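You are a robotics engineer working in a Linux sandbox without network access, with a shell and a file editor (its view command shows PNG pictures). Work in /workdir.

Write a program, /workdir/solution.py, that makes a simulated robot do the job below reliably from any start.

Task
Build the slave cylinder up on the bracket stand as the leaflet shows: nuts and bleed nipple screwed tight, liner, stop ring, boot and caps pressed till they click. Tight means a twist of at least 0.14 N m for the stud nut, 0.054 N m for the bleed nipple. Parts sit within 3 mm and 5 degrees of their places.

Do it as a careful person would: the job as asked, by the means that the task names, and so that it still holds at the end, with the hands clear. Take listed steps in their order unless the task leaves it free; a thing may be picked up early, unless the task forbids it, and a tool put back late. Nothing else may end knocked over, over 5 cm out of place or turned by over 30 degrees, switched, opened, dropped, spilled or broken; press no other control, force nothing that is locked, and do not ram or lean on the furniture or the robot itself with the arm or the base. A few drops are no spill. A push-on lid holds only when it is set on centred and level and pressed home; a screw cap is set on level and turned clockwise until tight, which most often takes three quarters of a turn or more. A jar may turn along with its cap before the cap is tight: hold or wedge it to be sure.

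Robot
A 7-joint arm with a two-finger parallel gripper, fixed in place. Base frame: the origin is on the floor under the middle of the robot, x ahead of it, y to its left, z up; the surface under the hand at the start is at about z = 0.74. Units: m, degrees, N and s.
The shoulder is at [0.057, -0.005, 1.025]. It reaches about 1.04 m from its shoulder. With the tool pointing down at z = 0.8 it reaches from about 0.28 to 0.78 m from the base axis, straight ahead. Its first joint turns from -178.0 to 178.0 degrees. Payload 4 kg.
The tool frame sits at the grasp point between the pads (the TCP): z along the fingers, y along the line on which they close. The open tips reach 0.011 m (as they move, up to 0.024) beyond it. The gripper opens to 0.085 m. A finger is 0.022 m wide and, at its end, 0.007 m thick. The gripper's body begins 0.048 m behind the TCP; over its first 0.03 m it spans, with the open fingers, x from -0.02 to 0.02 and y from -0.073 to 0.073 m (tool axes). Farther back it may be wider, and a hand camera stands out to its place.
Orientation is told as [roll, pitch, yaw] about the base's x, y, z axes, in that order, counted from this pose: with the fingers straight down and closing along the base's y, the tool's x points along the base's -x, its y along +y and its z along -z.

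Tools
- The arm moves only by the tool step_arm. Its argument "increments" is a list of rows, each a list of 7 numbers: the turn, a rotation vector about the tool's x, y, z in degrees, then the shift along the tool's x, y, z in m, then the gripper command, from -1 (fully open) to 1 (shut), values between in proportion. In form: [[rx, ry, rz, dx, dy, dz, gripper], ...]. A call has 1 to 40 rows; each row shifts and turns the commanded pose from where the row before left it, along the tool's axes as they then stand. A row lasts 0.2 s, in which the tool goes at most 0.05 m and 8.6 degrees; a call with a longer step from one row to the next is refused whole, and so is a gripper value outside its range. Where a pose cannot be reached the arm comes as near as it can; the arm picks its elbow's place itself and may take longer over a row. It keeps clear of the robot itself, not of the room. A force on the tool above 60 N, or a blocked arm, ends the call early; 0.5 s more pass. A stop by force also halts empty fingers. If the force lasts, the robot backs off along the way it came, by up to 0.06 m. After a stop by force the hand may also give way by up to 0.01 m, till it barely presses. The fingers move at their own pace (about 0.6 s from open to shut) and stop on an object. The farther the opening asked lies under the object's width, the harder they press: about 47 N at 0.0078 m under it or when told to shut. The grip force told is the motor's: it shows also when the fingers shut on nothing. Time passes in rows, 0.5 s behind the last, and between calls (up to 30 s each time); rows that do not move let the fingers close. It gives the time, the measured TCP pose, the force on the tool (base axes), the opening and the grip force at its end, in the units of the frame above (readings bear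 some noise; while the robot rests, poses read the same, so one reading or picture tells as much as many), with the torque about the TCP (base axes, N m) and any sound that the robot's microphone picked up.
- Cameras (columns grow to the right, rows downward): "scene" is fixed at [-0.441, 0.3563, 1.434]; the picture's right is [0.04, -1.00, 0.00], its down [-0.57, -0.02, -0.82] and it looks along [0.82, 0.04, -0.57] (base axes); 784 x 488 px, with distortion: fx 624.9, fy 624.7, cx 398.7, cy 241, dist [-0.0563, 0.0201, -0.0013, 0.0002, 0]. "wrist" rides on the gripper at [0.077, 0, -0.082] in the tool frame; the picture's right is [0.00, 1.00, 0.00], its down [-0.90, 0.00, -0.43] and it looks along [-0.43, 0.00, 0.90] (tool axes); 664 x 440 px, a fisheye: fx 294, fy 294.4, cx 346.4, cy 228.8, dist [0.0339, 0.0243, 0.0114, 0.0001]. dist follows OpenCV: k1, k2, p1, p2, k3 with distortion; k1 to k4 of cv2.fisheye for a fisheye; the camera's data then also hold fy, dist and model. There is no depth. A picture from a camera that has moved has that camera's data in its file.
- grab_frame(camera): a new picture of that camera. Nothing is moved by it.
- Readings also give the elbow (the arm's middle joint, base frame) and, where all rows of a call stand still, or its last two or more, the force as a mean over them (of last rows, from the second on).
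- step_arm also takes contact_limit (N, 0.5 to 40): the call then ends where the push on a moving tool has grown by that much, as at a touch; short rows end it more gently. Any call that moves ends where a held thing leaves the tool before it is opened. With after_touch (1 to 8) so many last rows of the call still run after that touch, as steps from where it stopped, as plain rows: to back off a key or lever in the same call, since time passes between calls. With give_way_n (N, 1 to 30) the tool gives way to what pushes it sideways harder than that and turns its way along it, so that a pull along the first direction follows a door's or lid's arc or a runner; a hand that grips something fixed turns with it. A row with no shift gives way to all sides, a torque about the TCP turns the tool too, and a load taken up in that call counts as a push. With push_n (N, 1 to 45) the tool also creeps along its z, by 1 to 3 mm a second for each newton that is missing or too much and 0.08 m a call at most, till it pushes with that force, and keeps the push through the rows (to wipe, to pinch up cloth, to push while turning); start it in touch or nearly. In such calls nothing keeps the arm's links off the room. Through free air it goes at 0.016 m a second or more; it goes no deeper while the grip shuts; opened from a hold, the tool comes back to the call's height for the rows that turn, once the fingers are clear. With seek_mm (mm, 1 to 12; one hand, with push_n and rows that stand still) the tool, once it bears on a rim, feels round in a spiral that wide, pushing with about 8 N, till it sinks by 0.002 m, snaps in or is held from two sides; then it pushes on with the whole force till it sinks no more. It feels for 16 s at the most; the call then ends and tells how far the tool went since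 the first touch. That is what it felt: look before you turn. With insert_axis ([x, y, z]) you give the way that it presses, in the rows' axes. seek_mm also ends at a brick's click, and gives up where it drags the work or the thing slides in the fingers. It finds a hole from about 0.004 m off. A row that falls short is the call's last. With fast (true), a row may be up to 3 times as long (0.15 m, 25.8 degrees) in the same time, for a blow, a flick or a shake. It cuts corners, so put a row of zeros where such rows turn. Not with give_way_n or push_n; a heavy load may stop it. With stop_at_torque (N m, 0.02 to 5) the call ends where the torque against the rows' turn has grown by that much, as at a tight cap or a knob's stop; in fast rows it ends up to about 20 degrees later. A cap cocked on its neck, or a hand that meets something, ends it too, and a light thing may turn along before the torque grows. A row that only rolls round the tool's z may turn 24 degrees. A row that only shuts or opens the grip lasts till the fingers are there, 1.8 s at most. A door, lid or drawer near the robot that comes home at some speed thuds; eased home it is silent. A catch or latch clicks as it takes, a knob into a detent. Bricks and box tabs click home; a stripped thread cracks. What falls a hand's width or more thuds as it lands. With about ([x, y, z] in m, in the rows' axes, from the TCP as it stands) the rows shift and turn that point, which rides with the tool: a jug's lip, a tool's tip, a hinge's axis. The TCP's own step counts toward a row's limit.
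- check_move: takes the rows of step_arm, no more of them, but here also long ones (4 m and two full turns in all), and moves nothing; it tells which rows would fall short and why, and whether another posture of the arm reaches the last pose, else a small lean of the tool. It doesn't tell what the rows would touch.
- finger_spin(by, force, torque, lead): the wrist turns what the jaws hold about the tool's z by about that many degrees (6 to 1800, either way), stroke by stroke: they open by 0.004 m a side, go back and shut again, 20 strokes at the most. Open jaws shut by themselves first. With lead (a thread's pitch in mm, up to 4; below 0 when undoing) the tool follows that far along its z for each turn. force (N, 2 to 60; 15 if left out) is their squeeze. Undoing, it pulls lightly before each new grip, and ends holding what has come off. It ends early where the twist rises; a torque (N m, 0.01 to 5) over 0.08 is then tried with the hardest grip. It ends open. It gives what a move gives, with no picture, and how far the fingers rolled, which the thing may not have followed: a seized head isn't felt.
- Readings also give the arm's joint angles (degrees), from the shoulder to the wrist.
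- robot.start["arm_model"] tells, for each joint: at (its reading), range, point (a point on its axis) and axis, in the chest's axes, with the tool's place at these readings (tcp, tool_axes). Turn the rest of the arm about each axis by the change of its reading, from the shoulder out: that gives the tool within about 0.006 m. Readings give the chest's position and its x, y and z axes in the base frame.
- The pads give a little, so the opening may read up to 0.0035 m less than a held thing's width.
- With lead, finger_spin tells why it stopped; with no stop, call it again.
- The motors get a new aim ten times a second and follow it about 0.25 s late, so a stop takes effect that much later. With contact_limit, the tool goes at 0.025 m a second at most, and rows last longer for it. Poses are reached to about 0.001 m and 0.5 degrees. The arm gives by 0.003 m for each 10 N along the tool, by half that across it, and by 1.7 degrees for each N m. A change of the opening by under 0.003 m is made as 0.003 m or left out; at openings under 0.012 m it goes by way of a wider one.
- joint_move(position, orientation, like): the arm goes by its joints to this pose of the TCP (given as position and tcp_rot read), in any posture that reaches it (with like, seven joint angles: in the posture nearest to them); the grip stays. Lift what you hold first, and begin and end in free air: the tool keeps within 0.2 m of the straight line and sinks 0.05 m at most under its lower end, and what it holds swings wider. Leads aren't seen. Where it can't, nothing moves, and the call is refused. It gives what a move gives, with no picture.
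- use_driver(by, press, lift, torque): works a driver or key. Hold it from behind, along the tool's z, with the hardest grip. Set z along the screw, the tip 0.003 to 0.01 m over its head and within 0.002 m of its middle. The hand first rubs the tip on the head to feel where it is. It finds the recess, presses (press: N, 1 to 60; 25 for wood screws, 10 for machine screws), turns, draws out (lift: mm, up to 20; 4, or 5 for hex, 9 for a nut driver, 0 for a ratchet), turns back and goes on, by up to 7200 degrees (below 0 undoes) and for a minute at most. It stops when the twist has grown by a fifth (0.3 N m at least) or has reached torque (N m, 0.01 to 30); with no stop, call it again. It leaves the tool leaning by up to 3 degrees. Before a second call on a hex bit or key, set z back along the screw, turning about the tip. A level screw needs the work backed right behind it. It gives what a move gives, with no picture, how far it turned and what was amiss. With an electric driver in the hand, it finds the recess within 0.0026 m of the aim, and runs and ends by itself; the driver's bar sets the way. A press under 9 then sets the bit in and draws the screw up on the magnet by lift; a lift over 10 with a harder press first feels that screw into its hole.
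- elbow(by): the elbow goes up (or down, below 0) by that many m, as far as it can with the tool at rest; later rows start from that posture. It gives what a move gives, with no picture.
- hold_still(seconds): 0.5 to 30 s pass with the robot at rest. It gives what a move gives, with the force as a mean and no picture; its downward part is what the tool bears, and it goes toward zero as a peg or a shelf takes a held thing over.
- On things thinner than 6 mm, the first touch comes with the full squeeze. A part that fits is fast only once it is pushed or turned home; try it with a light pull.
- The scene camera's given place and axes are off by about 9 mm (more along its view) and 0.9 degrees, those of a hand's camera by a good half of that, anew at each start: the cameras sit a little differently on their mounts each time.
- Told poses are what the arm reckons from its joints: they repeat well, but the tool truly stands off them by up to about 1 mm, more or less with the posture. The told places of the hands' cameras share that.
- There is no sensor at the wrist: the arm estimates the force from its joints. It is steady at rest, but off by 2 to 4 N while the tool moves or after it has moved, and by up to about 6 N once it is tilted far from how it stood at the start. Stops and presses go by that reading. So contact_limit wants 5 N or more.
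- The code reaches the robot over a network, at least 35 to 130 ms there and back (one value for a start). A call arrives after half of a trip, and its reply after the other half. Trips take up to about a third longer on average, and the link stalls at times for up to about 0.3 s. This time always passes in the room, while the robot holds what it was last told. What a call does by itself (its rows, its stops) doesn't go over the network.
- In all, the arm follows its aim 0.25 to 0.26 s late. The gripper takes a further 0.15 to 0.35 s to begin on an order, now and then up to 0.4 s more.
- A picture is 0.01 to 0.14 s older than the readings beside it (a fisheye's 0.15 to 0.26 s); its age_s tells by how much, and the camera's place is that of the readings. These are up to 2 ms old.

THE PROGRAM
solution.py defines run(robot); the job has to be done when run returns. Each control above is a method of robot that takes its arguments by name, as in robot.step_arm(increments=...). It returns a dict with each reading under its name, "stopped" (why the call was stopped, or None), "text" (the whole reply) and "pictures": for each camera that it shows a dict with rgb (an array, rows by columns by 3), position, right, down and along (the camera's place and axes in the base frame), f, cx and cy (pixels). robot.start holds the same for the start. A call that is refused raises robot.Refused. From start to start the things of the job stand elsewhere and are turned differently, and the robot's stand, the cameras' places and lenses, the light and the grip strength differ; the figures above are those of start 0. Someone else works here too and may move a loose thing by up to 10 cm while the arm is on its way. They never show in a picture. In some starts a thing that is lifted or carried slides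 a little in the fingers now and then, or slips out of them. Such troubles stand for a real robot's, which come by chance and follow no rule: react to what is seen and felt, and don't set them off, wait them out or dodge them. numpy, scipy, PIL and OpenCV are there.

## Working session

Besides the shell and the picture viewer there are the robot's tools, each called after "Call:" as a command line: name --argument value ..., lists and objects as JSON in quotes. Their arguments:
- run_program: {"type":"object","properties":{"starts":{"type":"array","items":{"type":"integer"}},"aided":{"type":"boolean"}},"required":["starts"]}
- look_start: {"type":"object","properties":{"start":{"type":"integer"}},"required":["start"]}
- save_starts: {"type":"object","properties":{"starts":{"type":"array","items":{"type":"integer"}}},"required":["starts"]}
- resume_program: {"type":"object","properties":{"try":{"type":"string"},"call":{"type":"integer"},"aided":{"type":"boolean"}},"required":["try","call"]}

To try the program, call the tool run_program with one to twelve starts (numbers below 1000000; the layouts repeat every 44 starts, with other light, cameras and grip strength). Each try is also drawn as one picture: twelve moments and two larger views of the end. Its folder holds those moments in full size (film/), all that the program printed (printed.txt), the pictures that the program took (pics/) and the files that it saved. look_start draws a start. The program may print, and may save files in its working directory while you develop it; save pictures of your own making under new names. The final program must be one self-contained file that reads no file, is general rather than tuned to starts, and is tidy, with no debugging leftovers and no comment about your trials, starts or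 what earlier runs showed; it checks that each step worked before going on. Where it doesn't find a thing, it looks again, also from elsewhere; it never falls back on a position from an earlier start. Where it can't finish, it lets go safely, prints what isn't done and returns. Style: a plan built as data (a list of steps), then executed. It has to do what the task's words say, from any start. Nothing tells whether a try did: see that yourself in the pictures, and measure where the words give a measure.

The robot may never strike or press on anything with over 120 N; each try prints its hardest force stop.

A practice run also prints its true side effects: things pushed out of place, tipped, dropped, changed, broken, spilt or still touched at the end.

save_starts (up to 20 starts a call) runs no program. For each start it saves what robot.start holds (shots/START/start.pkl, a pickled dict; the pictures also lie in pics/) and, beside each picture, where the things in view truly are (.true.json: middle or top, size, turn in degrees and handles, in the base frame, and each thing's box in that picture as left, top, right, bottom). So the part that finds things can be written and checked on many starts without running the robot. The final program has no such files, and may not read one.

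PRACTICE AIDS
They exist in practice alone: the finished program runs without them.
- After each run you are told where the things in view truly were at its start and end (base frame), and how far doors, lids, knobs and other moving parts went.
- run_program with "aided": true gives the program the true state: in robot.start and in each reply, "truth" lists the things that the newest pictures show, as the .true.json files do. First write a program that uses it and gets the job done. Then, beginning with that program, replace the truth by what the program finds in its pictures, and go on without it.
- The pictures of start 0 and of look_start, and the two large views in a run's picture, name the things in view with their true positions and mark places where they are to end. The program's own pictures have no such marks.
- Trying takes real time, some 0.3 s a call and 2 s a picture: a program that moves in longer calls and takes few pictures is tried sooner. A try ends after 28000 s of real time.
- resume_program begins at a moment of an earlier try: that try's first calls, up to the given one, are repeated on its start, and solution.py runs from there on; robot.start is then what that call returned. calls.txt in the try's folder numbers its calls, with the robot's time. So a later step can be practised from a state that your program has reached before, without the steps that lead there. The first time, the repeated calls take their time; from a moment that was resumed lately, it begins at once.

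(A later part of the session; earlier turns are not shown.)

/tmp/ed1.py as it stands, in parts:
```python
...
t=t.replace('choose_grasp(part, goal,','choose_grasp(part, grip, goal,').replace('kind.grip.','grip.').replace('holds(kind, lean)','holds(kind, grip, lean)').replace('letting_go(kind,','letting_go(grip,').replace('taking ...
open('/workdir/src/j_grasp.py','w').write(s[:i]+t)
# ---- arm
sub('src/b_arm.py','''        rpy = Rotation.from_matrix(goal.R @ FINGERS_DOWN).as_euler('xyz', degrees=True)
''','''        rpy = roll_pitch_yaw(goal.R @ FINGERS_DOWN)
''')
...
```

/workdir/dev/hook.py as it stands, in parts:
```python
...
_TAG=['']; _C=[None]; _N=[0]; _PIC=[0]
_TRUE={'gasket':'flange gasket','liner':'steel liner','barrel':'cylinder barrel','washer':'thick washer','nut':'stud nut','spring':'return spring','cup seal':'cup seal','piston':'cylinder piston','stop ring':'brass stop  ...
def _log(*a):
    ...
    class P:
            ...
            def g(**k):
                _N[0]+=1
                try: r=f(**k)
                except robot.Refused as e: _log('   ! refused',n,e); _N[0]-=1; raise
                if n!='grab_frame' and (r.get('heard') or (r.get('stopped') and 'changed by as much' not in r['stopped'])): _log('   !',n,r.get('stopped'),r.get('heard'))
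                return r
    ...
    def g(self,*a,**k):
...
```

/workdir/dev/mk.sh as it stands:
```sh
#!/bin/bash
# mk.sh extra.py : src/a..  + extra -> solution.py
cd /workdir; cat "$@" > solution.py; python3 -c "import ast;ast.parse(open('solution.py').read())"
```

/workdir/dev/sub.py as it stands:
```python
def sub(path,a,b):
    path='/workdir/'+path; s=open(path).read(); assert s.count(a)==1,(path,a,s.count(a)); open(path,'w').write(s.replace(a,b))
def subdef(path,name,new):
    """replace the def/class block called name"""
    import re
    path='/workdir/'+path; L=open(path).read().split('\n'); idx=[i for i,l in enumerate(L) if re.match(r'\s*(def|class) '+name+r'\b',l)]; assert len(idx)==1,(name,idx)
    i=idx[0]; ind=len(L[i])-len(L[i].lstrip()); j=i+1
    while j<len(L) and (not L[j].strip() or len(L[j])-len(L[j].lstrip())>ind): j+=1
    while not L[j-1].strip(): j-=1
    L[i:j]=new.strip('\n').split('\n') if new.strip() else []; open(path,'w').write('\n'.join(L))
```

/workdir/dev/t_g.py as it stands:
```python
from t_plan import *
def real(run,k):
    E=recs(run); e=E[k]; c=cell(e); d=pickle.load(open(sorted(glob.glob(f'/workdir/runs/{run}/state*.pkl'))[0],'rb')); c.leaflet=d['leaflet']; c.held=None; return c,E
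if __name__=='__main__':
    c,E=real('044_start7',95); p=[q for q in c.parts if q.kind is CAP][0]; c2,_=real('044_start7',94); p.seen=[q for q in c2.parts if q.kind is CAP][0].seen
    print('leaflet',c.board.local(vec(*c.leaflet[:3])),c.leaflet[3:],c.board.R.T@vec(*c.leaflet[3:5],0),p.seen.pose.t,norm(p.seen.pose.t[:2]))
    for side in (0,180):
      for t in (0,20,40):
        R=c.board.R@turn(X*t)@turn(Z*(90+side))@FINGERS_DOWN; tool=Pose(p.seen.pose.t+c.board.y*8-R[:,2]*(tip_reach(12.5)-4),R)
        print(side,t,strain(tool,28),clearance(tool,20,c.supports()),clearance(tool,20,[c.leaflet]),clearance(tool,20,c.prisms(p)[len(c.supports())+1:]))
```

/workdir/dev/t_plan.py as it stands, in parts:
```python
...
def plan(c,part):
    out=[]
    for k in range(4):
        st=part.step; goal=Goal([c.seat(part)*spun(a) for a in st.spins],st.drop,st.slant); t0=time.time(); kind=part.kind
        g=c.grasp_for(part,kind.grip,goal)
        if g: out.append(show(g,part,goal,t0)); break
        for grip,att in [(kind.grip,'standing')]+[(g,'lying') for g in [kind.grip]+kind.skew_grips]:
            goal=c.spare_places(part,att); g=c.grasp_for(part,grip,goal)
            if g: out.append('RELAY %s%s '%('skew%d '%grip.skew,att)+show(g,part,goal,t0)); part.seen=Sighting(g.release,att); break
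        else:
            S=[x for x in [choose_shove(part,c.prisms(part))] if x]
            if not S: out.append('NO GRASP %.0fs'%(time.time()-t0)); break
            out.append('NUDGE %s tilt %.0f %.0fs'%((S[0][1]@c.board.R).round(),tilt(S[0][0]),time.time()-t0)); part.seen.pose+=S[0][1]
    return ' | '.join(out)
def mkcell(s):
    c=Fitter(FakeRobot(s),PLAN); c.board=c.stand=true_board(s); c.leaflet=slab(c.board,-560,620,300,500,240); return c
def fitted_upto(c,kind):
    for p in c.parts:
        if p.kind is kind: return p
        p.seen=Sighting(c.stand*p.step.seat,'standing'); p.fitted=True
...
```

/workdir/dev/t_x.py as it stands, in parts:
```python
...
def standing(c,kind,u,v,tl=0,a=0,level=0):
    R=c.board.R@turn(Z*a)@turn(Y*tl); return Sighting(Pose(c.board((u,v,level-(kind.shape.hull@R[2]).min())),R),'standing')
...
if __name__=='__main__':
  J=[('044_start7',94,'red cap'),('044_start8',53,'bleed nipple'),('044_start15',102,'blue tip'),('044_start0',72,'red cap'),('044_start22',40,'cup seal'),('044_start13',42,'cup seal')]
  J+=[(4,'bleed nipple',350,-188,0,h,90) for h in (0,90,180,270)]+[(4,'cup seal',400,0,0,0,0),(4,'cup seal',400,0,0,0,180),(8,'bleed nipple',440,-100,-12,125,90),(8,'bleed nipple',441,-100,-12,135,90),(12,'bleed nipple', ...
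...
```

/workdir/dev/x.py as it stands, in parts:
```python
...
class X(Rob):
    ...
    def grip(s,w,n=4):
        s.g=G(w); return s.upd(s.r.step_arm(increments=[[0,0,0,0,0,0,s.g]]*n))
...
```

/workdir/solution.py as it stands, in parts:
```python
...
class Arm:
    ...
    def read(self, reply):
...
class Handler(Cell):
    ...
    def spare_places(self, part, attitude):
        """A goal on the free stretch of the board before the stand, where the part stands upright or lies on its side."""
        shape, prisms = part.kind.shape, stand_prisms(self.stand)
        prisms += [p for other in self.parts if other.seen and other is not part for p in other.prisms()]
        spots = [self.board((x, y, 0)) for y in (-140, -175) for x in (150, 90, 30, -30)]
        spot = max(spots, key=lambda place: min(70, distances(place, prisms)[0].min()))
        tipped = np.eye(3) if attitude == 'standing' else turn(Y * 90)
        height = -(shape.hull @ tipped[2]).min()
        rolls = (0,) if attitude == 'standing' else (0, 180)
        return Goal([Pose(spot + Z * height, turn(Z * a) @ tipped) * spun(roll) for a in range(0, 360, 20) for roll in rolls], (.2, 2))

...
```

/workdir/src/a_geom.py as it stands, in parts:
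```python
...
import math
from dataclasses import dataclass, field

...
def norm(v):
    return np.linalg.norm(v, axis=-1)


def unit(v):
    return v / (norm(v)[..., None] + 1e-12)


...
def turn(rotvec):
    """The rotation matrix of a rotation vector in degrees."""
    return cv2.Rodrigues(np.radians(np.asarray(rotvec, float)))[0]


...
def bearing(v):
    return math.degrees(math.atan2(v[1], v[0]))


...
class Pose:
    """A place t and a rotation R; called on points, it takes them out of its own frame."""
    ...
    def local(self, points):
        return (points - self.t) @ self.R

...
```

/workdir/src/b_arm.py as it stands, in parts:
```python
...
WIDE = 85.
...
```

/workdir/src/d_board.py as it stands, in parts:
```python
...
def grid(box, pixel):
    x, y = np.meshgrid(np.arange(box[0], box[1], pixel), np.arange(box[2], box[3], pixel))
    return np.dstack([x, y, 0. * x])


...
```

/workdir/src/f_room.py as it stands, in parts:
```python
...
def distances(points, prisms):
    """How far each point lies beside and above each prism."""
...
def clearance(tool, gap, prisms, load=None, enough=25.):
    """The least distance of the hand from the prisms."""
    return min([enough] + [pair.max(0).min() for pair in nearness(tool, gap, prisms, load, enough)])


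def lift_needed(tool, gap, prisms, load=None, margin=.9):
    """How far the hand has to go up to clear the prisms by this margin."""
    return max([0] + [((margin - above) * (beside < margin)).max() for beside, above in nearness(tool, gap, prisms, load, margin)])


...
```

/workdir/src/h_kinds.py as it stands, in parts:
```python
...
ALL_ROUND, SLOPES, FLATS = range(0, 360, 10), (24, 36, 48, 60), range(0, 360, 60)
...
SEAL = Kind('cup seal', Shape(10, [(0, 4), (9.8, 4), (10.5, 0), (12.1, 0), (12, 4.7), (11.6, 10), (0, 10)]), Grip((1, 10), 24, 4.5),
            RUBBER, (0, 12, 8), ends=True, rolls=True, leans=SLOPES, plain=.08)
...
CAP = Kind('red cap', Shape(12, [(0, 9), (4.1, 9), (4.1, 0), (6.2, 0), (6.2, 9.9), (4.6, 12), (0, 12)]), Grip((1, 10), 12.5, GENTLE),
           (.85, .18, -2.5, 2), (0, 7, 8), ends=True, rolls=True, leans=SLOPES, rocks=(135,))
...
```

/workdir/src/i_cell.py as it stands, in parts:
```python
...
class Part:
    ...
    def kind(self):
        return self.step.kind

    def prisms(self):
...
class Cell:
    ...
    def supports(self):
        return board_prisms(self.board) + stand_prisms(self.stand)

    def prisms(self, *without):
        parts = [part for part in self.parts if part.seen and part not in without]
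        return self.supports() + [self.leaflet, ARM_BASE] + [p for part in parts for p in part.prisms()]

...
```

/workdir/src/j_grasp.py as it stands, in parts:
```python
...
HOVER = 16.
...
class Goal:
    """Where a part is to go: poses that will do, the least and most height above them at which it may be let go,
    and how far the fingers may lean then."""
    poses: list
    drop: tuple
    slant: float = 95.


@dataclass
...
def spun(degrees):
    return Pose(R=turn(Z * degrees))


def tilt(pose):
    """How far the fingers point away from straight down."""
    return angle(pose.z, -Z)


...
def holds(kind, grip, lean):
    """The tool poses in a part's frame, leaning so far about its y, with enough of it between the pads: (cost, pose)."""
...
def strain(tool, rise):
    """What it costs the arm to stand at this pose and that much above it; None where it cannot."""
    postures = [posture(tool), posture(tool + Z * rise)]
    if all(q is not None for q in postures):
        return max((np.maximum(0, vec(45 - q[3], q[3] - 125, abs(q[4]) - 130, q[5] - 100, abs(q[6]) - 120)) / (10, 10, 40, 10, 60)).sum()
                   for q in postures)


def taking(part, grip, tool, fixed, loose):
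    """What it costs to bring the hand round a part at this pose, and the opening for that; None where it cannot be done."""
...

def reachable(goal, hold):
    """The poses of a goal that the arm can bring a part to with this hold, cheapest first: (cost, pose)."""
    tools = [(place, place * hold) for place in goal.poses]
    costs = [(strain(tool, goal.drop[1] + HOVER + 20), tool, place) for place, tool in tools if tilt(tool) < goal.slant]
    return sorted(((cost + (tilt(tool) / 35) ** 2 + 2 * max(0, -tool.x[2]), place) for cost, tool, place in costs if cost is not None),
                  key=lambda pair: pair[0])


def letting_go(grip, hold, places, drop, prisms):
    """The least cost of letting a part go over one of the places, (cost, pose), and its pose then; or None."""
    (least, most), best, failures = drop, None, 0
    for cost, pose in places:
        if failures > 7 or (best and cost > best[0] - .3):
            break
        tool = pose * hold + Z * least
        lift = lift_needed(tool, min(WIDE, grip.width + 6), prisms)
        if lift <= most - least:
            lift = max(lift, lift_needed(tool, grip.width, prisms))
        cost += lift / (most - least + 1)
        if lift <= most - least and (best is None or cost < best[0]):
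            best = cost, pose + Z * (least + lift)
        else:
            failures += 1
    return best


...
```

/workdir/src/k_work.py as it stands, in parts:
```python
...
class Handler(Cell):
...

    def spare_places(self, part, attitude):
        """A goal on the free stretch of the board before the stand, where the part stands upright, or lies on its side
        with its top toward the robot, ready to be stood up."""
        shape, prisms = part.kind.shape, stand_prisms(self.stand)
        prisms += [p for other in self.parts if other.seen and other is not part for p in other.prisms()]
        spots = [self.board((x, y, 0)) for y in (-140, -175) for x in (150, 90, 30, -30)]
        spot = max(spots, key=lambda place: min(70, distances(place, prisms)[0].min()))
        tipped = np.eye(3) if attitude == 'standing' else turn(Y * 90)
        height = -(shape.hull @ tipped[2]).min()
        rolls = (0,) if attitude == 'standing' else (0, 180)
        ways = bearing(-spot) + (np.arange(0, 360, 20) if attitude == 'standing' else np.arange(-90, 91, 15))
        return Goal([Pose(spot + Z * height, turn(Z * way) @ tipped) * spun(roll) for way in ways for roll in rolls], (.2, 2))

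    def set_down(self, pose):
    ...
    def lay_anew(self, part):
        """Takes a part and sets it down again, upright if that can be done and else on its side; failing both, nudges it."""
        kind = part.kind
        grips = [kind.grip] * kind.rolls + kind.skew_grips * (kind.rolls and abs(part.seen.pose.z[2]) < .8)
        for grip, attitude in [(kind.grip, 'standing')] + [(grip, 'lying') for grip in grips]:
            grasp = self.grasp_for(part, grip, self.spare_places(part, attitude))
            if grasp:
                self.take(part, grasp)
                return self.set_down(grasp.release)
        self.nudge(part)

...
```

```bash
cd /workdir && python - <<'E'
import sys; sys.path.insert(0,'dev')
from sub import *
W='src/k_work.py'
sub(W,'''        ways = bearing(-spot) + (np.arange(0, 360, 20) if attitude == 'standing' else np.arange(-90, 91, 15))
        return Goal([Pose(spot + Z * height, turn(Z * way) @ tipped) * spun(roll) for way in ways for roll in rolls], (.2, 2))''',
'''        return Goal([Pose(spot + Z * height, turn(Z * a) @ tipped) * spun(roll) for a in range(0, 360, 20) for roll in rolls], (.2, 2))''')
sub(W,'''where the part stands upright, or lies on its side
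        with its top toward the robot, ready to be stood up."""''','''where the part stands upright or lies on its side."""''')
subdef('src/j_grasp.py','reachable','''def reachable(goal, hold):
    """The poses of a goal that the arm can bring a part to with this hold, cheapest first: (cost, pose).

    A part that lies with its top away from the robot is hard to stand up, so that costs more.
    """
    found = []
    for place in goal.poses:
        tool = place * hold
        cost = strain(tool, goal.drop[1] + HOVER + 20) if tilt(tool) < goal.slant else None
        if cost is not None:
            cost += (tilt(tool) / 35) ** 2 + 2 * max(0, -tool.x[2]) + 3 * max(0, place.z @ unit(place.t * (1, 1, 0)))
            found.append((cost, place))
    return sorted(found, key=lambda pair: pair[0])
''')
E
cd dev; python - <<'E'
from t_x import *
J=[('044_start22',40,'cup seal'),('044_start13',42,'cup seal'),(38,'red cap',400,0,0,0,180),(7,'blue tip',400,0,0,0,180),(20,'piston',400,0,0,0,180),(31,'bleed nipple',300,0,0,0,180)]
with Pool(2) as P:
    for r in P.imap(job,J): print(r.replace('cost ','').replace('tilt ','').replace('open ','o').replace('drop ','d'))
E
cd ..; dev/mk.sh src/*.py dev/hook.py
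```

```text
('044_start22', 40, 'cup seal')RELAY skew0 lying 0.3 10->10 o36 d0.2 3.8s | RELAY skew0 standing 7.0 20->70 o36 d1.6 2.7s | 2.7 0->0 o36 d38.7 1.5s
('044_start13', 42, 'cup seal')NUDGE [  8. -29.   0.] 0 10s | NUDGE [  8. -29.   0.] 0 9s | NUDGE [  8. -29.   0.] 0 8s | NUDGE [  8. -29.   0.] 0 8s
(38, 'red cap', 400, 0, 0, 0, 180)NUDGE [-21. -21.   0.] 0 9s | NUDGE [-21. -21.   0.] 0 9s | NUDGE [-21. -21.   0.] 0 9s | NUDGE [-21. -21.   0.] 0 9s
(7, 'blue tip', 400, 0, 0, 0, 180)RELAY skew0 lying 7.2 30->60 o28 d0.2 4.6s | 5.5 40->50 o28 d0.0 0.2s
(20, 'piston', 400, 0, 0, 0, 180)RELAY skew0 lying 7.2 30->60 o37 d0.8 2.7s | 8.0 30->60 o37 d19.5 2.2s
(31, 'bleed nipple', 300, 0, 0, 0, 180)RELAY skew0 lying 6.0 30->60 o25 d0.3 1.5s | 7.0 40->50 o25 d4.5 1.6s
```

```bash
cd /workdir/dev; cat > t_y.py <<'E'
from t_x import *
c,E=real('044_start13',42); part=[q for q in c.parts if q.kind is SEAL][0]; kind=SEAL; grip=kind.grip
goal=c.spare_places(part,'lying'); pr=c.prisms(part); print(goal.poses[0].t, part.seen.pose.t)
for lean in (-160,-150,-140,-130,130,140,150,160):
    H=holds(kind,grip,lean); P=reachable(goal,H[0][1]); 
    rel=[h for _,h in H if letting_go(grip,h,P,goal.drop,pr)]
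    best=[min(lift_needed(p*h,30,pr) for _,p in P) if P else None for _,h in H]
    tk=[(s,h) for h in rel for s in range(0,360,30) if strain(part.seen.pose*spun(s)*h,26) is not None and taking(part,grip,part.seen.pose*spun(s)*h,pr,[c.leaflet])]
    print(lean,len(H),len(P),[round(tilt(p*H[0][1])) for _,p in P[:1]],len(rel),P and min(best),len(tk))
E
python t_y.py
```

```text
[ 324.29 -149.76  763.95] [ 543.58 -456.43  744.8 ]
-160 76 14 [70] 0 37.4709228515625 0
-150 75 12 [60] 0 16.46390380859375 0
-140 69 12 [50] 0 0 0
-130 68 12 [40] 47 0 0
130 68 12 [40] 47 0 0
140 69 12 [50] 41 0 0
150 75 12 [60] 43 0 0
160 76 14 [70] 0 0 0
```

```bash
cd /workdir && python - <<'E'
import sys; sys.path.insert(0,'dev')
from sub import *
W='src/k_work.py'
subdef(W,'spare_places','''    def spare_places(self, part, attitude):
        """A goal at three free spots of the board, where the part stands upright or lies on its side."""
        things = [p for p in self.prisms(part) if p[2] > self.board.t[2] + 1]
        places, spots = self.board(grid((-90, 361, -170, 21), 30)).reshape(-1, 3), []
        merit = np.minimum(distances(places, things)[0].min(0), 80) - abs(norm(places[:, :2]) - 500) / 10
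        for _ in range(3):
            spots.append(places[merit.argmax()])
            merit[norm(places - spots[-1]) < 100] -= 40
        tipped = np.eye(3) if attitude == 'standing' else turn(Y * 90)
        height, rolls = -(part.kind.shape.hull @ tipped[2]).min(), (0,) if attitude == 'standing' else (0, 180)
        return Goal([Pose(spot + Z * height, turn(Z * a) @ tipped) * spun(roll)
                     for spot in spots for a in range(0, 360, 24) for roll in rolls], (.2, 2))
''')
sub('src/j_grasp.py',"failures > 7 or","failures > 7 + len(places) // 3 or")
E
cd dev; python - <<'E'
from t_x import *
J=[('044_start22',40,'cup seal'),('044_start13',42,'cup seal'),(38,'red cap',400,0,0,0,180),(7,'blue tip',400,0,0,0,180),(20,'piston',400,0,0,0,180),(31,'bleed nipple',300,0,0,0,180),(14,'cup seal',400,0,0,0,180),(1,'red cap',400,0,0,0,180),(2,'red cap',400,0,0,0,180),(3,'red cap',400,0,0,0,180)]
with Pool(2) as P:
    for r in P.imap(job,J): print(r.replace('cost ','').replace('tilt ','').replace('open ','o').replace('drop ','d'))
for a in (('044_start13',42,'cup seal'),('044_start7',94,'red cap'),('044_start38',3+8,'liner')):
    c,E=real(a[0],a[1]); p=[q for q in c.parts if q.kind.name==a[2]][0]; g=c.spare_places(p,'standing'); print([(c.board.local(x.t).round(),round(norm(x.t[:2]))) for x in g.poses[::15]])
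E
cd ..; dev/mk.sh src/*.py dev/hook.py
```

```text
('044_start22', 40, 'cup seal')RELAY skew0 lying 0.3 10->10 o36 d0.2 7.1s | RELAY skew0 standing 8.3 22->70 o36 d0.6 11.9s | 2.7 0->0 o36 d38.7 2.7s
('044_start13', 42, 'cup seal')NUDGE [  8. -29.   0.] 0 21s | NUDGE [  8. -29.   0.] 0 19s | NUDGE [  8. -29.   0.] 0 18s | NUDGE [  8. -29.   0.] 0 18s
(38, 'red cap', 400, 0, 0, 0, 180)NUDGE [-21. -21.   0.] 0 16s | NUDGE [-21. -21.   0.] 0 15s | NUDGE [-21. -21.   0.] 0 15s | NUDGE [-21. -21.   0.] 0 15s
(7, 'blue tip', 400, 0, 0, 0, 180)RELAY skew0 lying 7.3 20->70 o28 d1.1 7.1s | 5.1 40->50 o28 d0.0 0.2s
(20, 'piston', 400, 0, 0, 0, 180)RELAY skew0 lying 7.2 30->60 o37 d0.8 4.1s | 7.1 30->60 o37 d19.5 2.1s
(31, 'bleed nipple', 300, 0, 0, 0, 180)RELAY skew0 lying 6.0 30->60 o25 d0.3 2.7s | 7.0 40->50 o25 d4.5 2.3s
(14, 'cup seal', 400, 0, 0, 0, 180)RELAY skew0 lying 8.3 20->70 o36 d0.2 5.7s | RELAY skew0 standing 8.9 22->70 o36 d0.6 9.6s | 2.7 0->0 o36 d38.7 2.1s
(1, 'red cap', 400, 0, 0, 0, 180)NUDGE [-15. -26.   0.] 0 15s | NUDGE [-15. -26.   0.] 0 15s | NUDGE [-15. -26.   0.] 0 16s | NUDGE [-15. -26.   0.] 0 15s
(2, 'red cap', 400, 0, 0, 0, 180)NUDGE [-15. -26.   0.] 0 16s | NUDGE [-15. -26.   0.] 0 16s | NUDGE [-15. -26.   0.] 0 15s | NUDGE [-15. -26.   0.] 0 16s
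(3, 'red cap', 400, 0, 0, 0, 180)NUDGE [-15. -26.   0.] 0 15s | NUDGE [-15. -26.   0.] 0 15s | NUDGE [-15. -26.   0.] 0 15s | NUDGE [-15. -26.   0.] 0 16s
[(array([ 150., -170.,    5.]), 362), (array([ -90., -170.,    5.]), 342), (array([  30., -170.,    5.]), 331)]
[(array([ 150., -170.,    6.]), 475), (array([ 300., -170.,    6.]), 555), (array([  30., -170.,    6.]), 438)]
[(array([ 300., -170.,    8.]), 482), (array([ 150., -170.,    8.]), 386), (array([  30., -170.,    8.]), 340)]
```

```bash
cd /workdir/dev; cat > t_y.py <<'E'
from t_x import *
def dbg(c,part):
  kind=part.kind; grip=kind.grip
  goal=c.spare_places(part,'lying'); pr=c.prisms(part); print([c.board.local(x.t).round() for x in goal.poses[::30]], part.seen.pose.t)
  for lean in (120,130,140,150,160):
    H=holds(kind,grip,lean); P=reachable(goal,H[0][1]); 
    flat=[h for _,h in H if P and lift_needed(P[0][1]*h,grip.width,c.supports()[:3])<2]
    tk=[h for _,h in H if clearance(part.seen.pose*h,grip.width,c.supports()[:3])>.9]
    both=[h for h in flat if h in tk]
    print(lean,len(H),len(P),'floor ok: rel',len(flat),'take',len(tk),'both',len(both),[round(lift_needed(p*both[0],grip.width+6,pr)) for _,p in P[:30]] if both else '',[s for s in range(0,360,20) if both and strain(part.seen.pose*spun(s)*both[0],26) is not None and taking(part,grip,part.seen.pose*spun(s)*both[0],pr,[c.leaflet])])
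c,E=real('044_start13',42); dbg(c,[q for q in c.parts if q.kind is SEAL][0])
c=mkcell(2); p=fitted_upto(c,CAP); p.seen=standing(c,CAP,400,0,180); dbg(c,p)
E
python t_y.py
```

```text
[array([ 150., -170.,   12.]), array([ -90., -170.,   12.]), array([  30., -170.,   12.])] [ 543.58 -456.43  744.8 ]
120 67 29 floor ok: rel 55 take 0 both 0  []
130 68 30 floor ok: rel 47 take 0 both 0  []
140 69 30 floor ok: rel 41 take 0 both 0  []
150 75 31 floor ok: rel 43 take 5 both 0  []
160 76 33 floor ok: rel 0 take 9 both 0  []
[array([ -30., -170.,    6.]), array([ 150., -170.,    6.]), array([ 300., -170.,    6.])] [671.75 247.49 758.  ]
120 67 45 floor ok: rel 16 take 0 both 0  []
130 68 41 floor ok: rel 15 take 0 both 0  []
140 69 30 floor ok: rel 15 take 8 both 0  []
150 75 23 floor ok: rel 18 take 15 both 0  []
160 76 20 floor ok: rel 0 take 20 both 0  []
```

```bash
cd /workdir/dev; sed -i 's/(120,130,140,150,160)/(-130,-140,-150,-160,-170)/' t_y.py; python t_y.py | cut -c1-260
```

```text
[array([ 150., -170.,   12.]), array([ -90., -170.,   12.]), array([  30., -170.,   12.])] [ 543.58 -456.43  744.8 ]
-130 68 30 floor ok: rel 47 take 2 both 1 [1, 1, 7, 7, 80, 34, 34, 60, 6, 68, 1, 14, 80, 60, 1, 80, 18, 60, 14, 60, 114, 85, 114, 1, 1, 1, 1, 1, 68, 1] []
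-140 69 30 floor ok: rel 0 take 2 both 0  []
-150 75 31 floor ok: rel 0 take 5 both 0  []
-160 76 33 floor ok: rel 0 take 9 both 0  []
-170 76 30 floor ok: rel 0 take 17 both 0  []
[array([ -30., -170.,    6.]), array([ 150., -170.,    6.]), array([ 300., -170.,    6.])] [671.75 247.49 758.  ]
-130 68 41 floor ok: rel 15 take 0 both 0  []
-140 69 31 floor ok: rel 0 take 0 both 0  []
-150 75 26 floor ok: rel 0 take 15 both 0  []
-160 76 24 floor ok: rel 0 take 20 both 0  []
-170 76 23 floor ok: rel 0 take 32 both 0  []
```

```bash
cd /workdir && python - <<'E'
import sys; sys.path.insert(0,'dev')
from sub import *
W='src/k_work.py'
sub(W,'''        tipped = np.eye(3) if attitude == 'standing' else turn(Y * 90)
        height, rolls = -(part.kind.shape.hull @ tipped[2]).min(), (0,) if attitude == 'standing' else (0, 180)
''','''        tipped, rolls, drop = (np.eye(3), (0,), 3) if attitude == 'standing' else (turn(Y * 90), (0, 180), 5)
        height = -(part.kind.shape.hull @ tipped[2]).min()
''')
sub(W,"for roll in rolls], (.2, 2))","for roll in rolls], (.2, drop))")
E
cd dev; python - <<'E'
from t_x import *
J=[('044_start22',40,'cup seal'),('044_start13',42,'cup seal'),(38,'red cap',400,0,0,0,180),(7,'blue tip',400,0,0,0,180),(14,'cup seal',400,0,0,0,180),(1,'red cap',400,0,0,0,180),(2,'red cap',440,0,-12,0,180),(3,'nut',300,0,0,0,90)]
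with Pool(2) as P:
    for r in P.imap(job,J): print(r.replace('cost ','').replace('tilt ','').replace('open ','o').replace('drop ','d'))
E
cd ..; dev/mk.sh src/*.py dev/hook.py
```

```text
('044_start22', 40, 'cup seal')RELAY skew0 lying 0.3 10->10 o36 d0.2 7.5s | RELAY skew0 standing 8.3 22->70 o36 d0.6 12.3s | 2.7 0->0 o36 d38.7 2.9s
('044_start13', 42, 'cup seal')RELAY skew0 lying 8.7 40->50 o32 d4.4 8.9s | RELAY skew0 lying 0.8 10->10 o36 d0.2 17.6s | RELAY skew0 lying 0.6 10->10 o36 d0.2 19.6s | RELAY skew0 lying 0.6 10->10 o36 d0.2 19.9s
(38, 'red cap', 400, 0, 0, 0, 180)RELAY skew0 lying 7.2 30->60 o24 d4.1 6.4s | 5.5 30->60 o24 d6.5 0.6s
(7, 'blue tip', 400, 0, 0, 0, 180)RELAY skew0 lying 6.6 30->60 o28 d3.4 4.5s | 4.5 40->50 o28 d0.0 0.1s
(14, 'cup seal', 400, 0, 0, 0, 180)RELAY skew0 lying 7.6 40->50 o36 d4.4 5.9s | RELAY skew0 standing 6.0 40->50 o36 d2.6 2.4s | 2.7 0->0 o36 d38.7 2.3s
(1, 'red cap', 400, 0, 0, 0, 180)RELAY skew0 lying 7.4 30->60 o24 d4.1 6.7s | 5.5 30->60 o24 d6.5 0.6s
(2, 'red cap', 440, 0, -12, 0, 180)RELAY skew0 lying 12.2 20->70 o18 d2.1 17.3s | 5.6 40->50 o24 d2.3 1.1s
(3, 'nut', 300, 0, 0, 0, 90)RELAY skew90 lying 0.1 0->0 o18 d0.2 19.8s | RELAY skew90 lying 0.1 0->0 o18 d0.2 20.0s | RELAY skew90 lying 0.1 0->0 o18 d0.2 20.2s | RELAY skew90 lying 0.1 0->0 o18 d0.2 20.1s
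```

```bash
cd /workdir && python - <<'E'
import sys; sys.path.insert(0,'dev')
from sub import *
W='src/k_work.py'
subdef(W,'spare_places','''    def spare_spots(self, part):
        """Three free spots of the board, well apart and in easy reach."""
        things = [p for p in self.prisms(part) if p[2] > self.board.t[2] + 1]
        places, spots = self.board(grid((-90, 361, -170, 21), 30)).reshape(-1, 3), []
        merit = np.minimum(distances(places, things)[0].min(0), 80) - abs(norm(places[:, :2]) - 500) / 10
        for _ in range(3):
            spots.append(places[merit.argmax()])
            merit[norm(places - spots[-1]) < 100] -= 40
        return spots

    def spare_places(self, part, attitude):
        """A goal on free spots where the part stands upright, or lies on its side, best so that it can be stood up next."""
        kind, prisms = part.kind, self.prisms(part)
        tipped = np.eye(3) if attitude == 'standing' else turn(Y * 90)
        height = -(kind.shape.hull @ tipped[2]).min()
        poses = [Pose(spot + Z * height, turn(Z * a) @ tipped) for spot in self.spare_spots(part) for a in range(0, 360, 24)]
        if attitude == 'standing':
            return Goal(poses, (.2, 6 if kind.shape.height < kind.grip.width - 2 else 3))
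        tools = [pose * spun(180) * holds(kind, kind.grip, 55)[0][1] + Z * 12 for pose in poses]
        costs = [0 if strain(tool, 20) is not None and lift_needed(tool, WIDE / 2, prisms) < 1 else 6 for tool in tools]
        return Goal(poses + [pose * spun(180) for pose in poses], (.2, 5), costs=costs * 2)
''')
sub(W,'''        grips = [kind.grip] * kind.rolls + kind.skew_grips * (kind.rolls and abs(part.seen.pose.z[2]) < .8)
        for grip, attitude in [(kind.grip, 'standing')] + [(grip, 'lying') for grip in grips]:
''','''        tries = [(replace(kind.grip, spins=ALL_ROUND) if kind.rolls else kind.grip, 'standing')]
        if kind.rolls:
            tries += [(grip, 'lying') for grip in [tries[0][0]] + kind.skew_grips * bool(abs(part.seen.pose.z[2]) < .8)]
        for grip, attitude in tries:
''')
sub('src/a_geom.py','import dataclass, field','import dataclass, field, replace')
J='src/j_grasp.py'
sub(J,'''    and how far the fingers may lean then."""''','''    how far the fingers may lean then, and what each pose costs later on."""''')
sub(J,"    slant: float = 95.\n","    slant: float = 95.\n    costs: list = ()\n")
subdef(J,'reachable','''def reachable(goal, hold):
    """The poses of a goal that the arm can bring a part to with this hold, cheapest first: (cost, pose)."""
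    found = []
    for place, later in itertools.zip_longest(goal.poses, goal.costs, fillvalue=0):
        tool = place * hold
        cost = strain(tool, goal.drop[1] + HOVER + 20) if tilt(tool) < goal.slant else None
        if cost is not None:
            found.append((cost + later + (tilt(tool) / 35) ** 2 + 2 * max(0, -tool.x[2]), place))
    return sorted(found, key=lambda pair: pair[0])
''')
sub('dev/t_plan.py',"[(kind.grip,'standing')]+[(g,'lying') for g in [kind.grip]+kind.skew_grips]","[(G,'standing') for G in [replace(kind.grip,spins=ALL_ROUND) if kind.rolls else kind.grip]]+[(g,'lying') for g in [replace(kind.grip,spins=ALL_ROUND)]+kind.skew_grips]")
E
cd dev; python - <<'E'
from t_x import *
J=[('044_start22',40,'cup seal'),('044_start13',42,'cup seal'),(38,'red cap',400,0,0,0,180),(14,'cup seal',400,0,0,0,180),(3,'nut',300,0,0,0,90),(3,'stop ring',300,0,0,0,90),('044_start8',53,'bleed nipple'),('044_start15',102,'blue tip')]
with Pool(2) as P:
    for r in P.imap(job,J): print(r.replace('cost ','').replace('tilt ','').replace('open ','o').replace('drop ','d'))
E
cd ..; dev/mk.sh src/*.py dev/hook.py
```

```text
('044_start22', 40, 'cup seal')RELAY skew0 lying 0.3 10->10 o36 d0.2 8.6s | RELAY skew0 standing 5.9 30->60 o36 d4.5 2.4s | 2.7 0->0 o36 d38.7 2.9s
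('044_start13', 42, 'cup seal')RELAY skew0 lying 8.7 40->50 o32 d4.4 8.3s | RELAY skew0 standing 6.1 40->50 o36 d5.4 2.1s | 3.4 0->0 o36 d38.7 3.4s
(38, 'red cap', 400, 0, 0, 0, 180)RELAY skew0 lying 7.2 30->60 o24 d4.1 6.6s | 5.5 30->60 o24 d6.5 0.7s
(14, 'cup seal', 400, 0, 0, 0, 180)RELAY skew0 lying 7.6 40->50 o36 d4.4 5.8s | RELAY skew0 standing 5.6 40->50 o36 d5.4 1.6s | 2.7 0->0 o36 d38.7 2.3s
(3, 'nut', 300, 0, 0, 0, 90)RELAY skew0 lying 0.1 0->0 o25 d0.2 15.7s | RELAY skew0 standing 7.6 20->70 o25 d5.9 5.7s | 0.2 0->0 o25 d6.0 0.1s
(3, 'stop ring', 300, 0, 0, 0, 90)RELAY skew0 standing 5.9 30->60 o41 d5.9 10.7s | 2.2 0->0 o41 d3.2 1.6s
('044_start8', 53, 'bleed nipple')RELAY skew75 lying 1.5 1->0 o40 d0.2 45.7s | 7.4 10->80 o25 d4.1 3.0s
('044_start15', 102, 'blue tip')RELAY skew0 lying 2.2 36->10 o28 d0.2 5.1s | 5.5 40->50 o28 d0.0 0.3s
```

```bash
cd /workdir && ls && wc -l src/*.py && cat dev/mk.sh && cat dev/hook.py && python -c "import ast;ast.parse(open('solution.py').read())"
```

```text
dev
pics
runs
shots
show_truth.py
solution.py
src
start0
  102 src/a_geom.py
  143 src/b_arm.py
  190 src/c_view.py
   99 src/d_board.py
   89 src/e_shape.py
  124 src/f_room.py
  117 src/g_find.py
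  105 src/h_kinds.py
  267 src/i_cell.py
  158 src/j_grasp.py
  404 src/k_work.py
   75 src/l_plan.py
 1873 total
#!/bin/bash
# mk.sh extra.py : src/a..  + extra -> solution.py
cd /workdir; cat "$@" > solution.py; python3 -c "import ast;ast.parse(open('solution.py').read())"

# ---- dev hook: records pictures and a log
import pickle as _pk, time as _tm, traceback as _tb, copy as _cp
np.set_printoptions(suppress=True,linewidth=200,precision=1)
_TAG=['']; _C=[None]; _N=[0]; _PIC=[0]
_TRUE={'gasket':'flange gasket','liner':'steel liner','barrel':'cylinder barrel','washer':'thick washer','nut':'stud nut','spring':'return spring','cup seal':'cup seal','piston':'cylinder piston','stop ring':'brass stop ring','bleed nipple':'bleed nipple','red cap':'red dust cap','rod':'clutch rod','boot':'rubber boot','blue tip':'blue rod tip'}
def _log(*a):
    with open('log.txt','a') as f: print('%4d %6.0f'%(_N[0],_C[0].arm.reply['t'] if _C[0] else 0),*a,file=f)
def _tip(c):
    a=c.arm; return 'tip %s tilt %.0f gap %.1f sq %.0f F %s %s %s'%(c.stand.local(a.pose((0,0,tip_reach(a.gap)))) if c.stand else '',tilt(a.pose),a.gap,a.squeeze,a.force,(a.stopped or '')[12:40],'')
def _truth(c,kind):
    return ['%s %s %s'%(c.stand.local(vec(*t['centre'])*1000),t['tilt'],t['yaw']) for t in (getattr(c,'truth',None) or []) if t['name']==_TRUE[kind.name]]
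_init=Cell.__init__
def _init2(self,robot,plan):
    class P:
        Refused=robot.Refused; start=robot.start
        def __getattr__(s,n):
            f=getattr(robot,n)
            def g(**k):
                _N[0]+=1
                try: r=f(**k)
                except robot.Refused as e: _log('   ! refused',n,e); _N[0]-=1; raise
                if n!='grab_frame' and (r.get('heard') or (r.get('stopped') and 'changed by as much' not in r['stopped'])): _log('   !',n,r.get('stopped'),r.get('heard'))
                return r
            return g
    _init(self,P(),plan); _C[0]=self
Cell.__init__=_init2
_look=Cell.look
def _look2(self):
    r=self.arm.robot.grab_frame(camera='wrist'); p=dict(r['pictures']['wrist'])
    self.arm.picture=lambda: r['pictures']['wrist']
    v=_look(self); p['rgb']=cv2.imencode('.png',p['rgb'])[1]
    st=dict(mount=(self.mount.t,self.mount.R),wood=self.wood,board=self.board and (self.board.t,self.board.R),stand=self.stand and (self.stand.t,self.stand.R),parts=[(q.kind.name,q.seen and (q.seen.pose.t,q.seen.pose.R,q.seen.attitude),q.fitted) for q in self.parts],hold=self.held and (self.held.kind.name,self.hold.t,self.hold.R))
    with open('data.pkl','ab') as f: _pk.dump(dict(name=_TAG[0],pic=p,t=self.arm.pose.t,R=self.arm.pose.R,gap=self.arm.gap,truth=r.get('truth'),q=self.arm.joints,time=self.arm.reply['t'],state=st,call=_N[0]),f)
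    self.truth=r.get('truth'); _PIC[0]+=1
    return v
Cell.look=_look2
def _save(c):
    pp=lambda p:p and (p.t,p.R)
    _pk.dump(dict(mount=pp(c.mount),board=pp(c.board),stand=pp(c.stand),leaflet=c.leaflet,wood=c.wood,aim=pp(c.arm.aim),opening=c.arm.opening,parts=[(q.seen and (pp(q.seen.pose),q.seen.attitude),q.fitted) for q in c.parts]),open('state%04d.pkl'%_N[0],'wb'))
def _restore(robot,path):
    d=_pk.load(open(path,'rb')); P=lambda p:p and Pose(*p); c=Fitter(robot,PLAN); _N[0]=int(path[-8:-4])
    c.mount,c.board,c.stand,c.leaflet,c.wood,c.arm.aim,c.arm.opening=P(d['mount']),P(d['board']),P(d['stand']),d['leaflet'],d['wood'],P(d['aim']),d['opening']
    for q,(s,seat) in zip(c.parts,d['parts']): q.seen,q.fitted=s and Sighting(P(s[0]),s[1]),seat
    return c
def _wrap(name,info=None):
    f=getattr(Fitter,name)
    def g(self,*a,**k):
        part=a[0] if a and hasattr(a[0],'kind') else None; old=_TAG[0]
        if part: _TAG[0]=f'{name} {part.kind.name}'
        t0=_tm.process_time()
        try: r=f(self,*a,**k)
        except Trouble as e:
            if not getattr(e,'told',0): _log('TROUBLE',_TAG[0],e,'|',_tip(self),'pic',_PIC[0]-1,_truth(self,part.kind) if part and self.stand else ''); e.told=1
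            raise
        finally: _TAG[0]=old
        if name not in('locate','bring','check') and (name!='has_slid' or r): _log(name,part.kind.name if part else '',info(self,r,*a) if info else _tip(self),'cpu %.0f'%(_tm.process_time()-t0),'pic',_PIC[0]-1)
        if name in('fit','survey'): _save(self)
        return r
    g.__name__=name; setattr(Fitter,name,g)
def _near(c,part,p):
    T=[t for t in (getattr(c,'truth',None) or []) if t['name']==_TRUE[part.kind.name]]
    if not T: return None,''
    t=min(T,key=lambda t:norm(vec(*t['centre'])*1000-p)); return vec(*t['centre'])*1000-p,t['tilt']
def _seen(c,r,part,*a):
    s=part.seen
    return '%s %s %s tilt %.0f q %.2f lead %.0f err %s %s'%(r,s.attitude,c.stand.local(s.pose.t),angle(s.pose.z,Z),s.quality,s.lead,*_near(c,part,s.pose.t)) if s else 'none'
def _inhand(c):
    if not c.held: return ''
    exp=c.arm.pose*c.hold.inverse(); d,t=_near(c,c.held,exp.t)
    if d is None: return 'INHAND ?'
    d=d-exp.R@{'gasket':vec(0,0,0),'barrel':vec(2,3,0)}.get(c.held.kind.name,Z*0)
    return 'INHAND %s tilt %s/%.0f%s'%(d@c.arm.pose.R,t,angle(exp.z,Z),' SLID' if norm(d)>2.8 or abs(t-angle(exp.z,Z))>4 else '')
def _gr(c,g,part,grip,goal):
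    return 'skew%d '%grip.skew+'cost %.1f tilt %.0f->%.0f open %.0f drop %.1f'%(g.cost,tilt(part.seen.pose*g.hold),tilt(g.release*g.hold),g.opening,g.release.t[2]-goal.poses[0].t[2]) if g else None
for _n,_i in dict(survey=lambda *a:'',find=_seen,inspect=_seen,grasp_for=_gr,take=None,set_in=None,set_down=None,press=None,screw=None,sink=None,check=lambda *a:'',fit=lambda *a:'',free_hand=None,find_stand=lambda c,*a:c.board.local(c.stand.t),lay_anew=lambda *a:'',locate=lambda *a:'',bring=lambda *a:'',
    straighten=lambda c,r,p:r,level=None,nudge=None,follow_roll=lambda c,*a:_inhand(c),has_slid=lambda c,r,v:'%s %s'%(r,_inhand(c)),bear_down=None,height_over_seat=lambda c,r,p,s:'dz %d q %.2f true %s %s'%(*r,*_near(c,p,c.seat(p).t)),push=lambda c,r,*a:'%s short %.1f F %s'%(c.arm.clicked,r,c.arm.force),
    work_in=lambda c,r,*a:'short %.1f '%r+_tip(c),lower=lambda c,r,*a:'short %.1f '%r+_tip(c),take_bearings=lambda c,r,p,v:'%s stand %s match %.2f seat %s %s'%(r,c.board.local(c.stand.t),match([v],c.mounted_edges,c.stand),c.stand.local(c.seat(p).t)-p.step.seat.t,_inhand(c))).items():
    if hasattr(Fitter,_n): _wrap(_n,_i)
SEEN,SUNK=Fitter.check,Fitter.sink
for _s in PLAN: _s.finish=[functools.partial(getattr(Fitter,x.func.__name__),**x.keywords) if hasattr(x,'func') else getattr(Fitter,x.__name__) for x in _s.finish]
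def _part(f,kind): return [p for p in f.parts if p.kind is kind][0]
```

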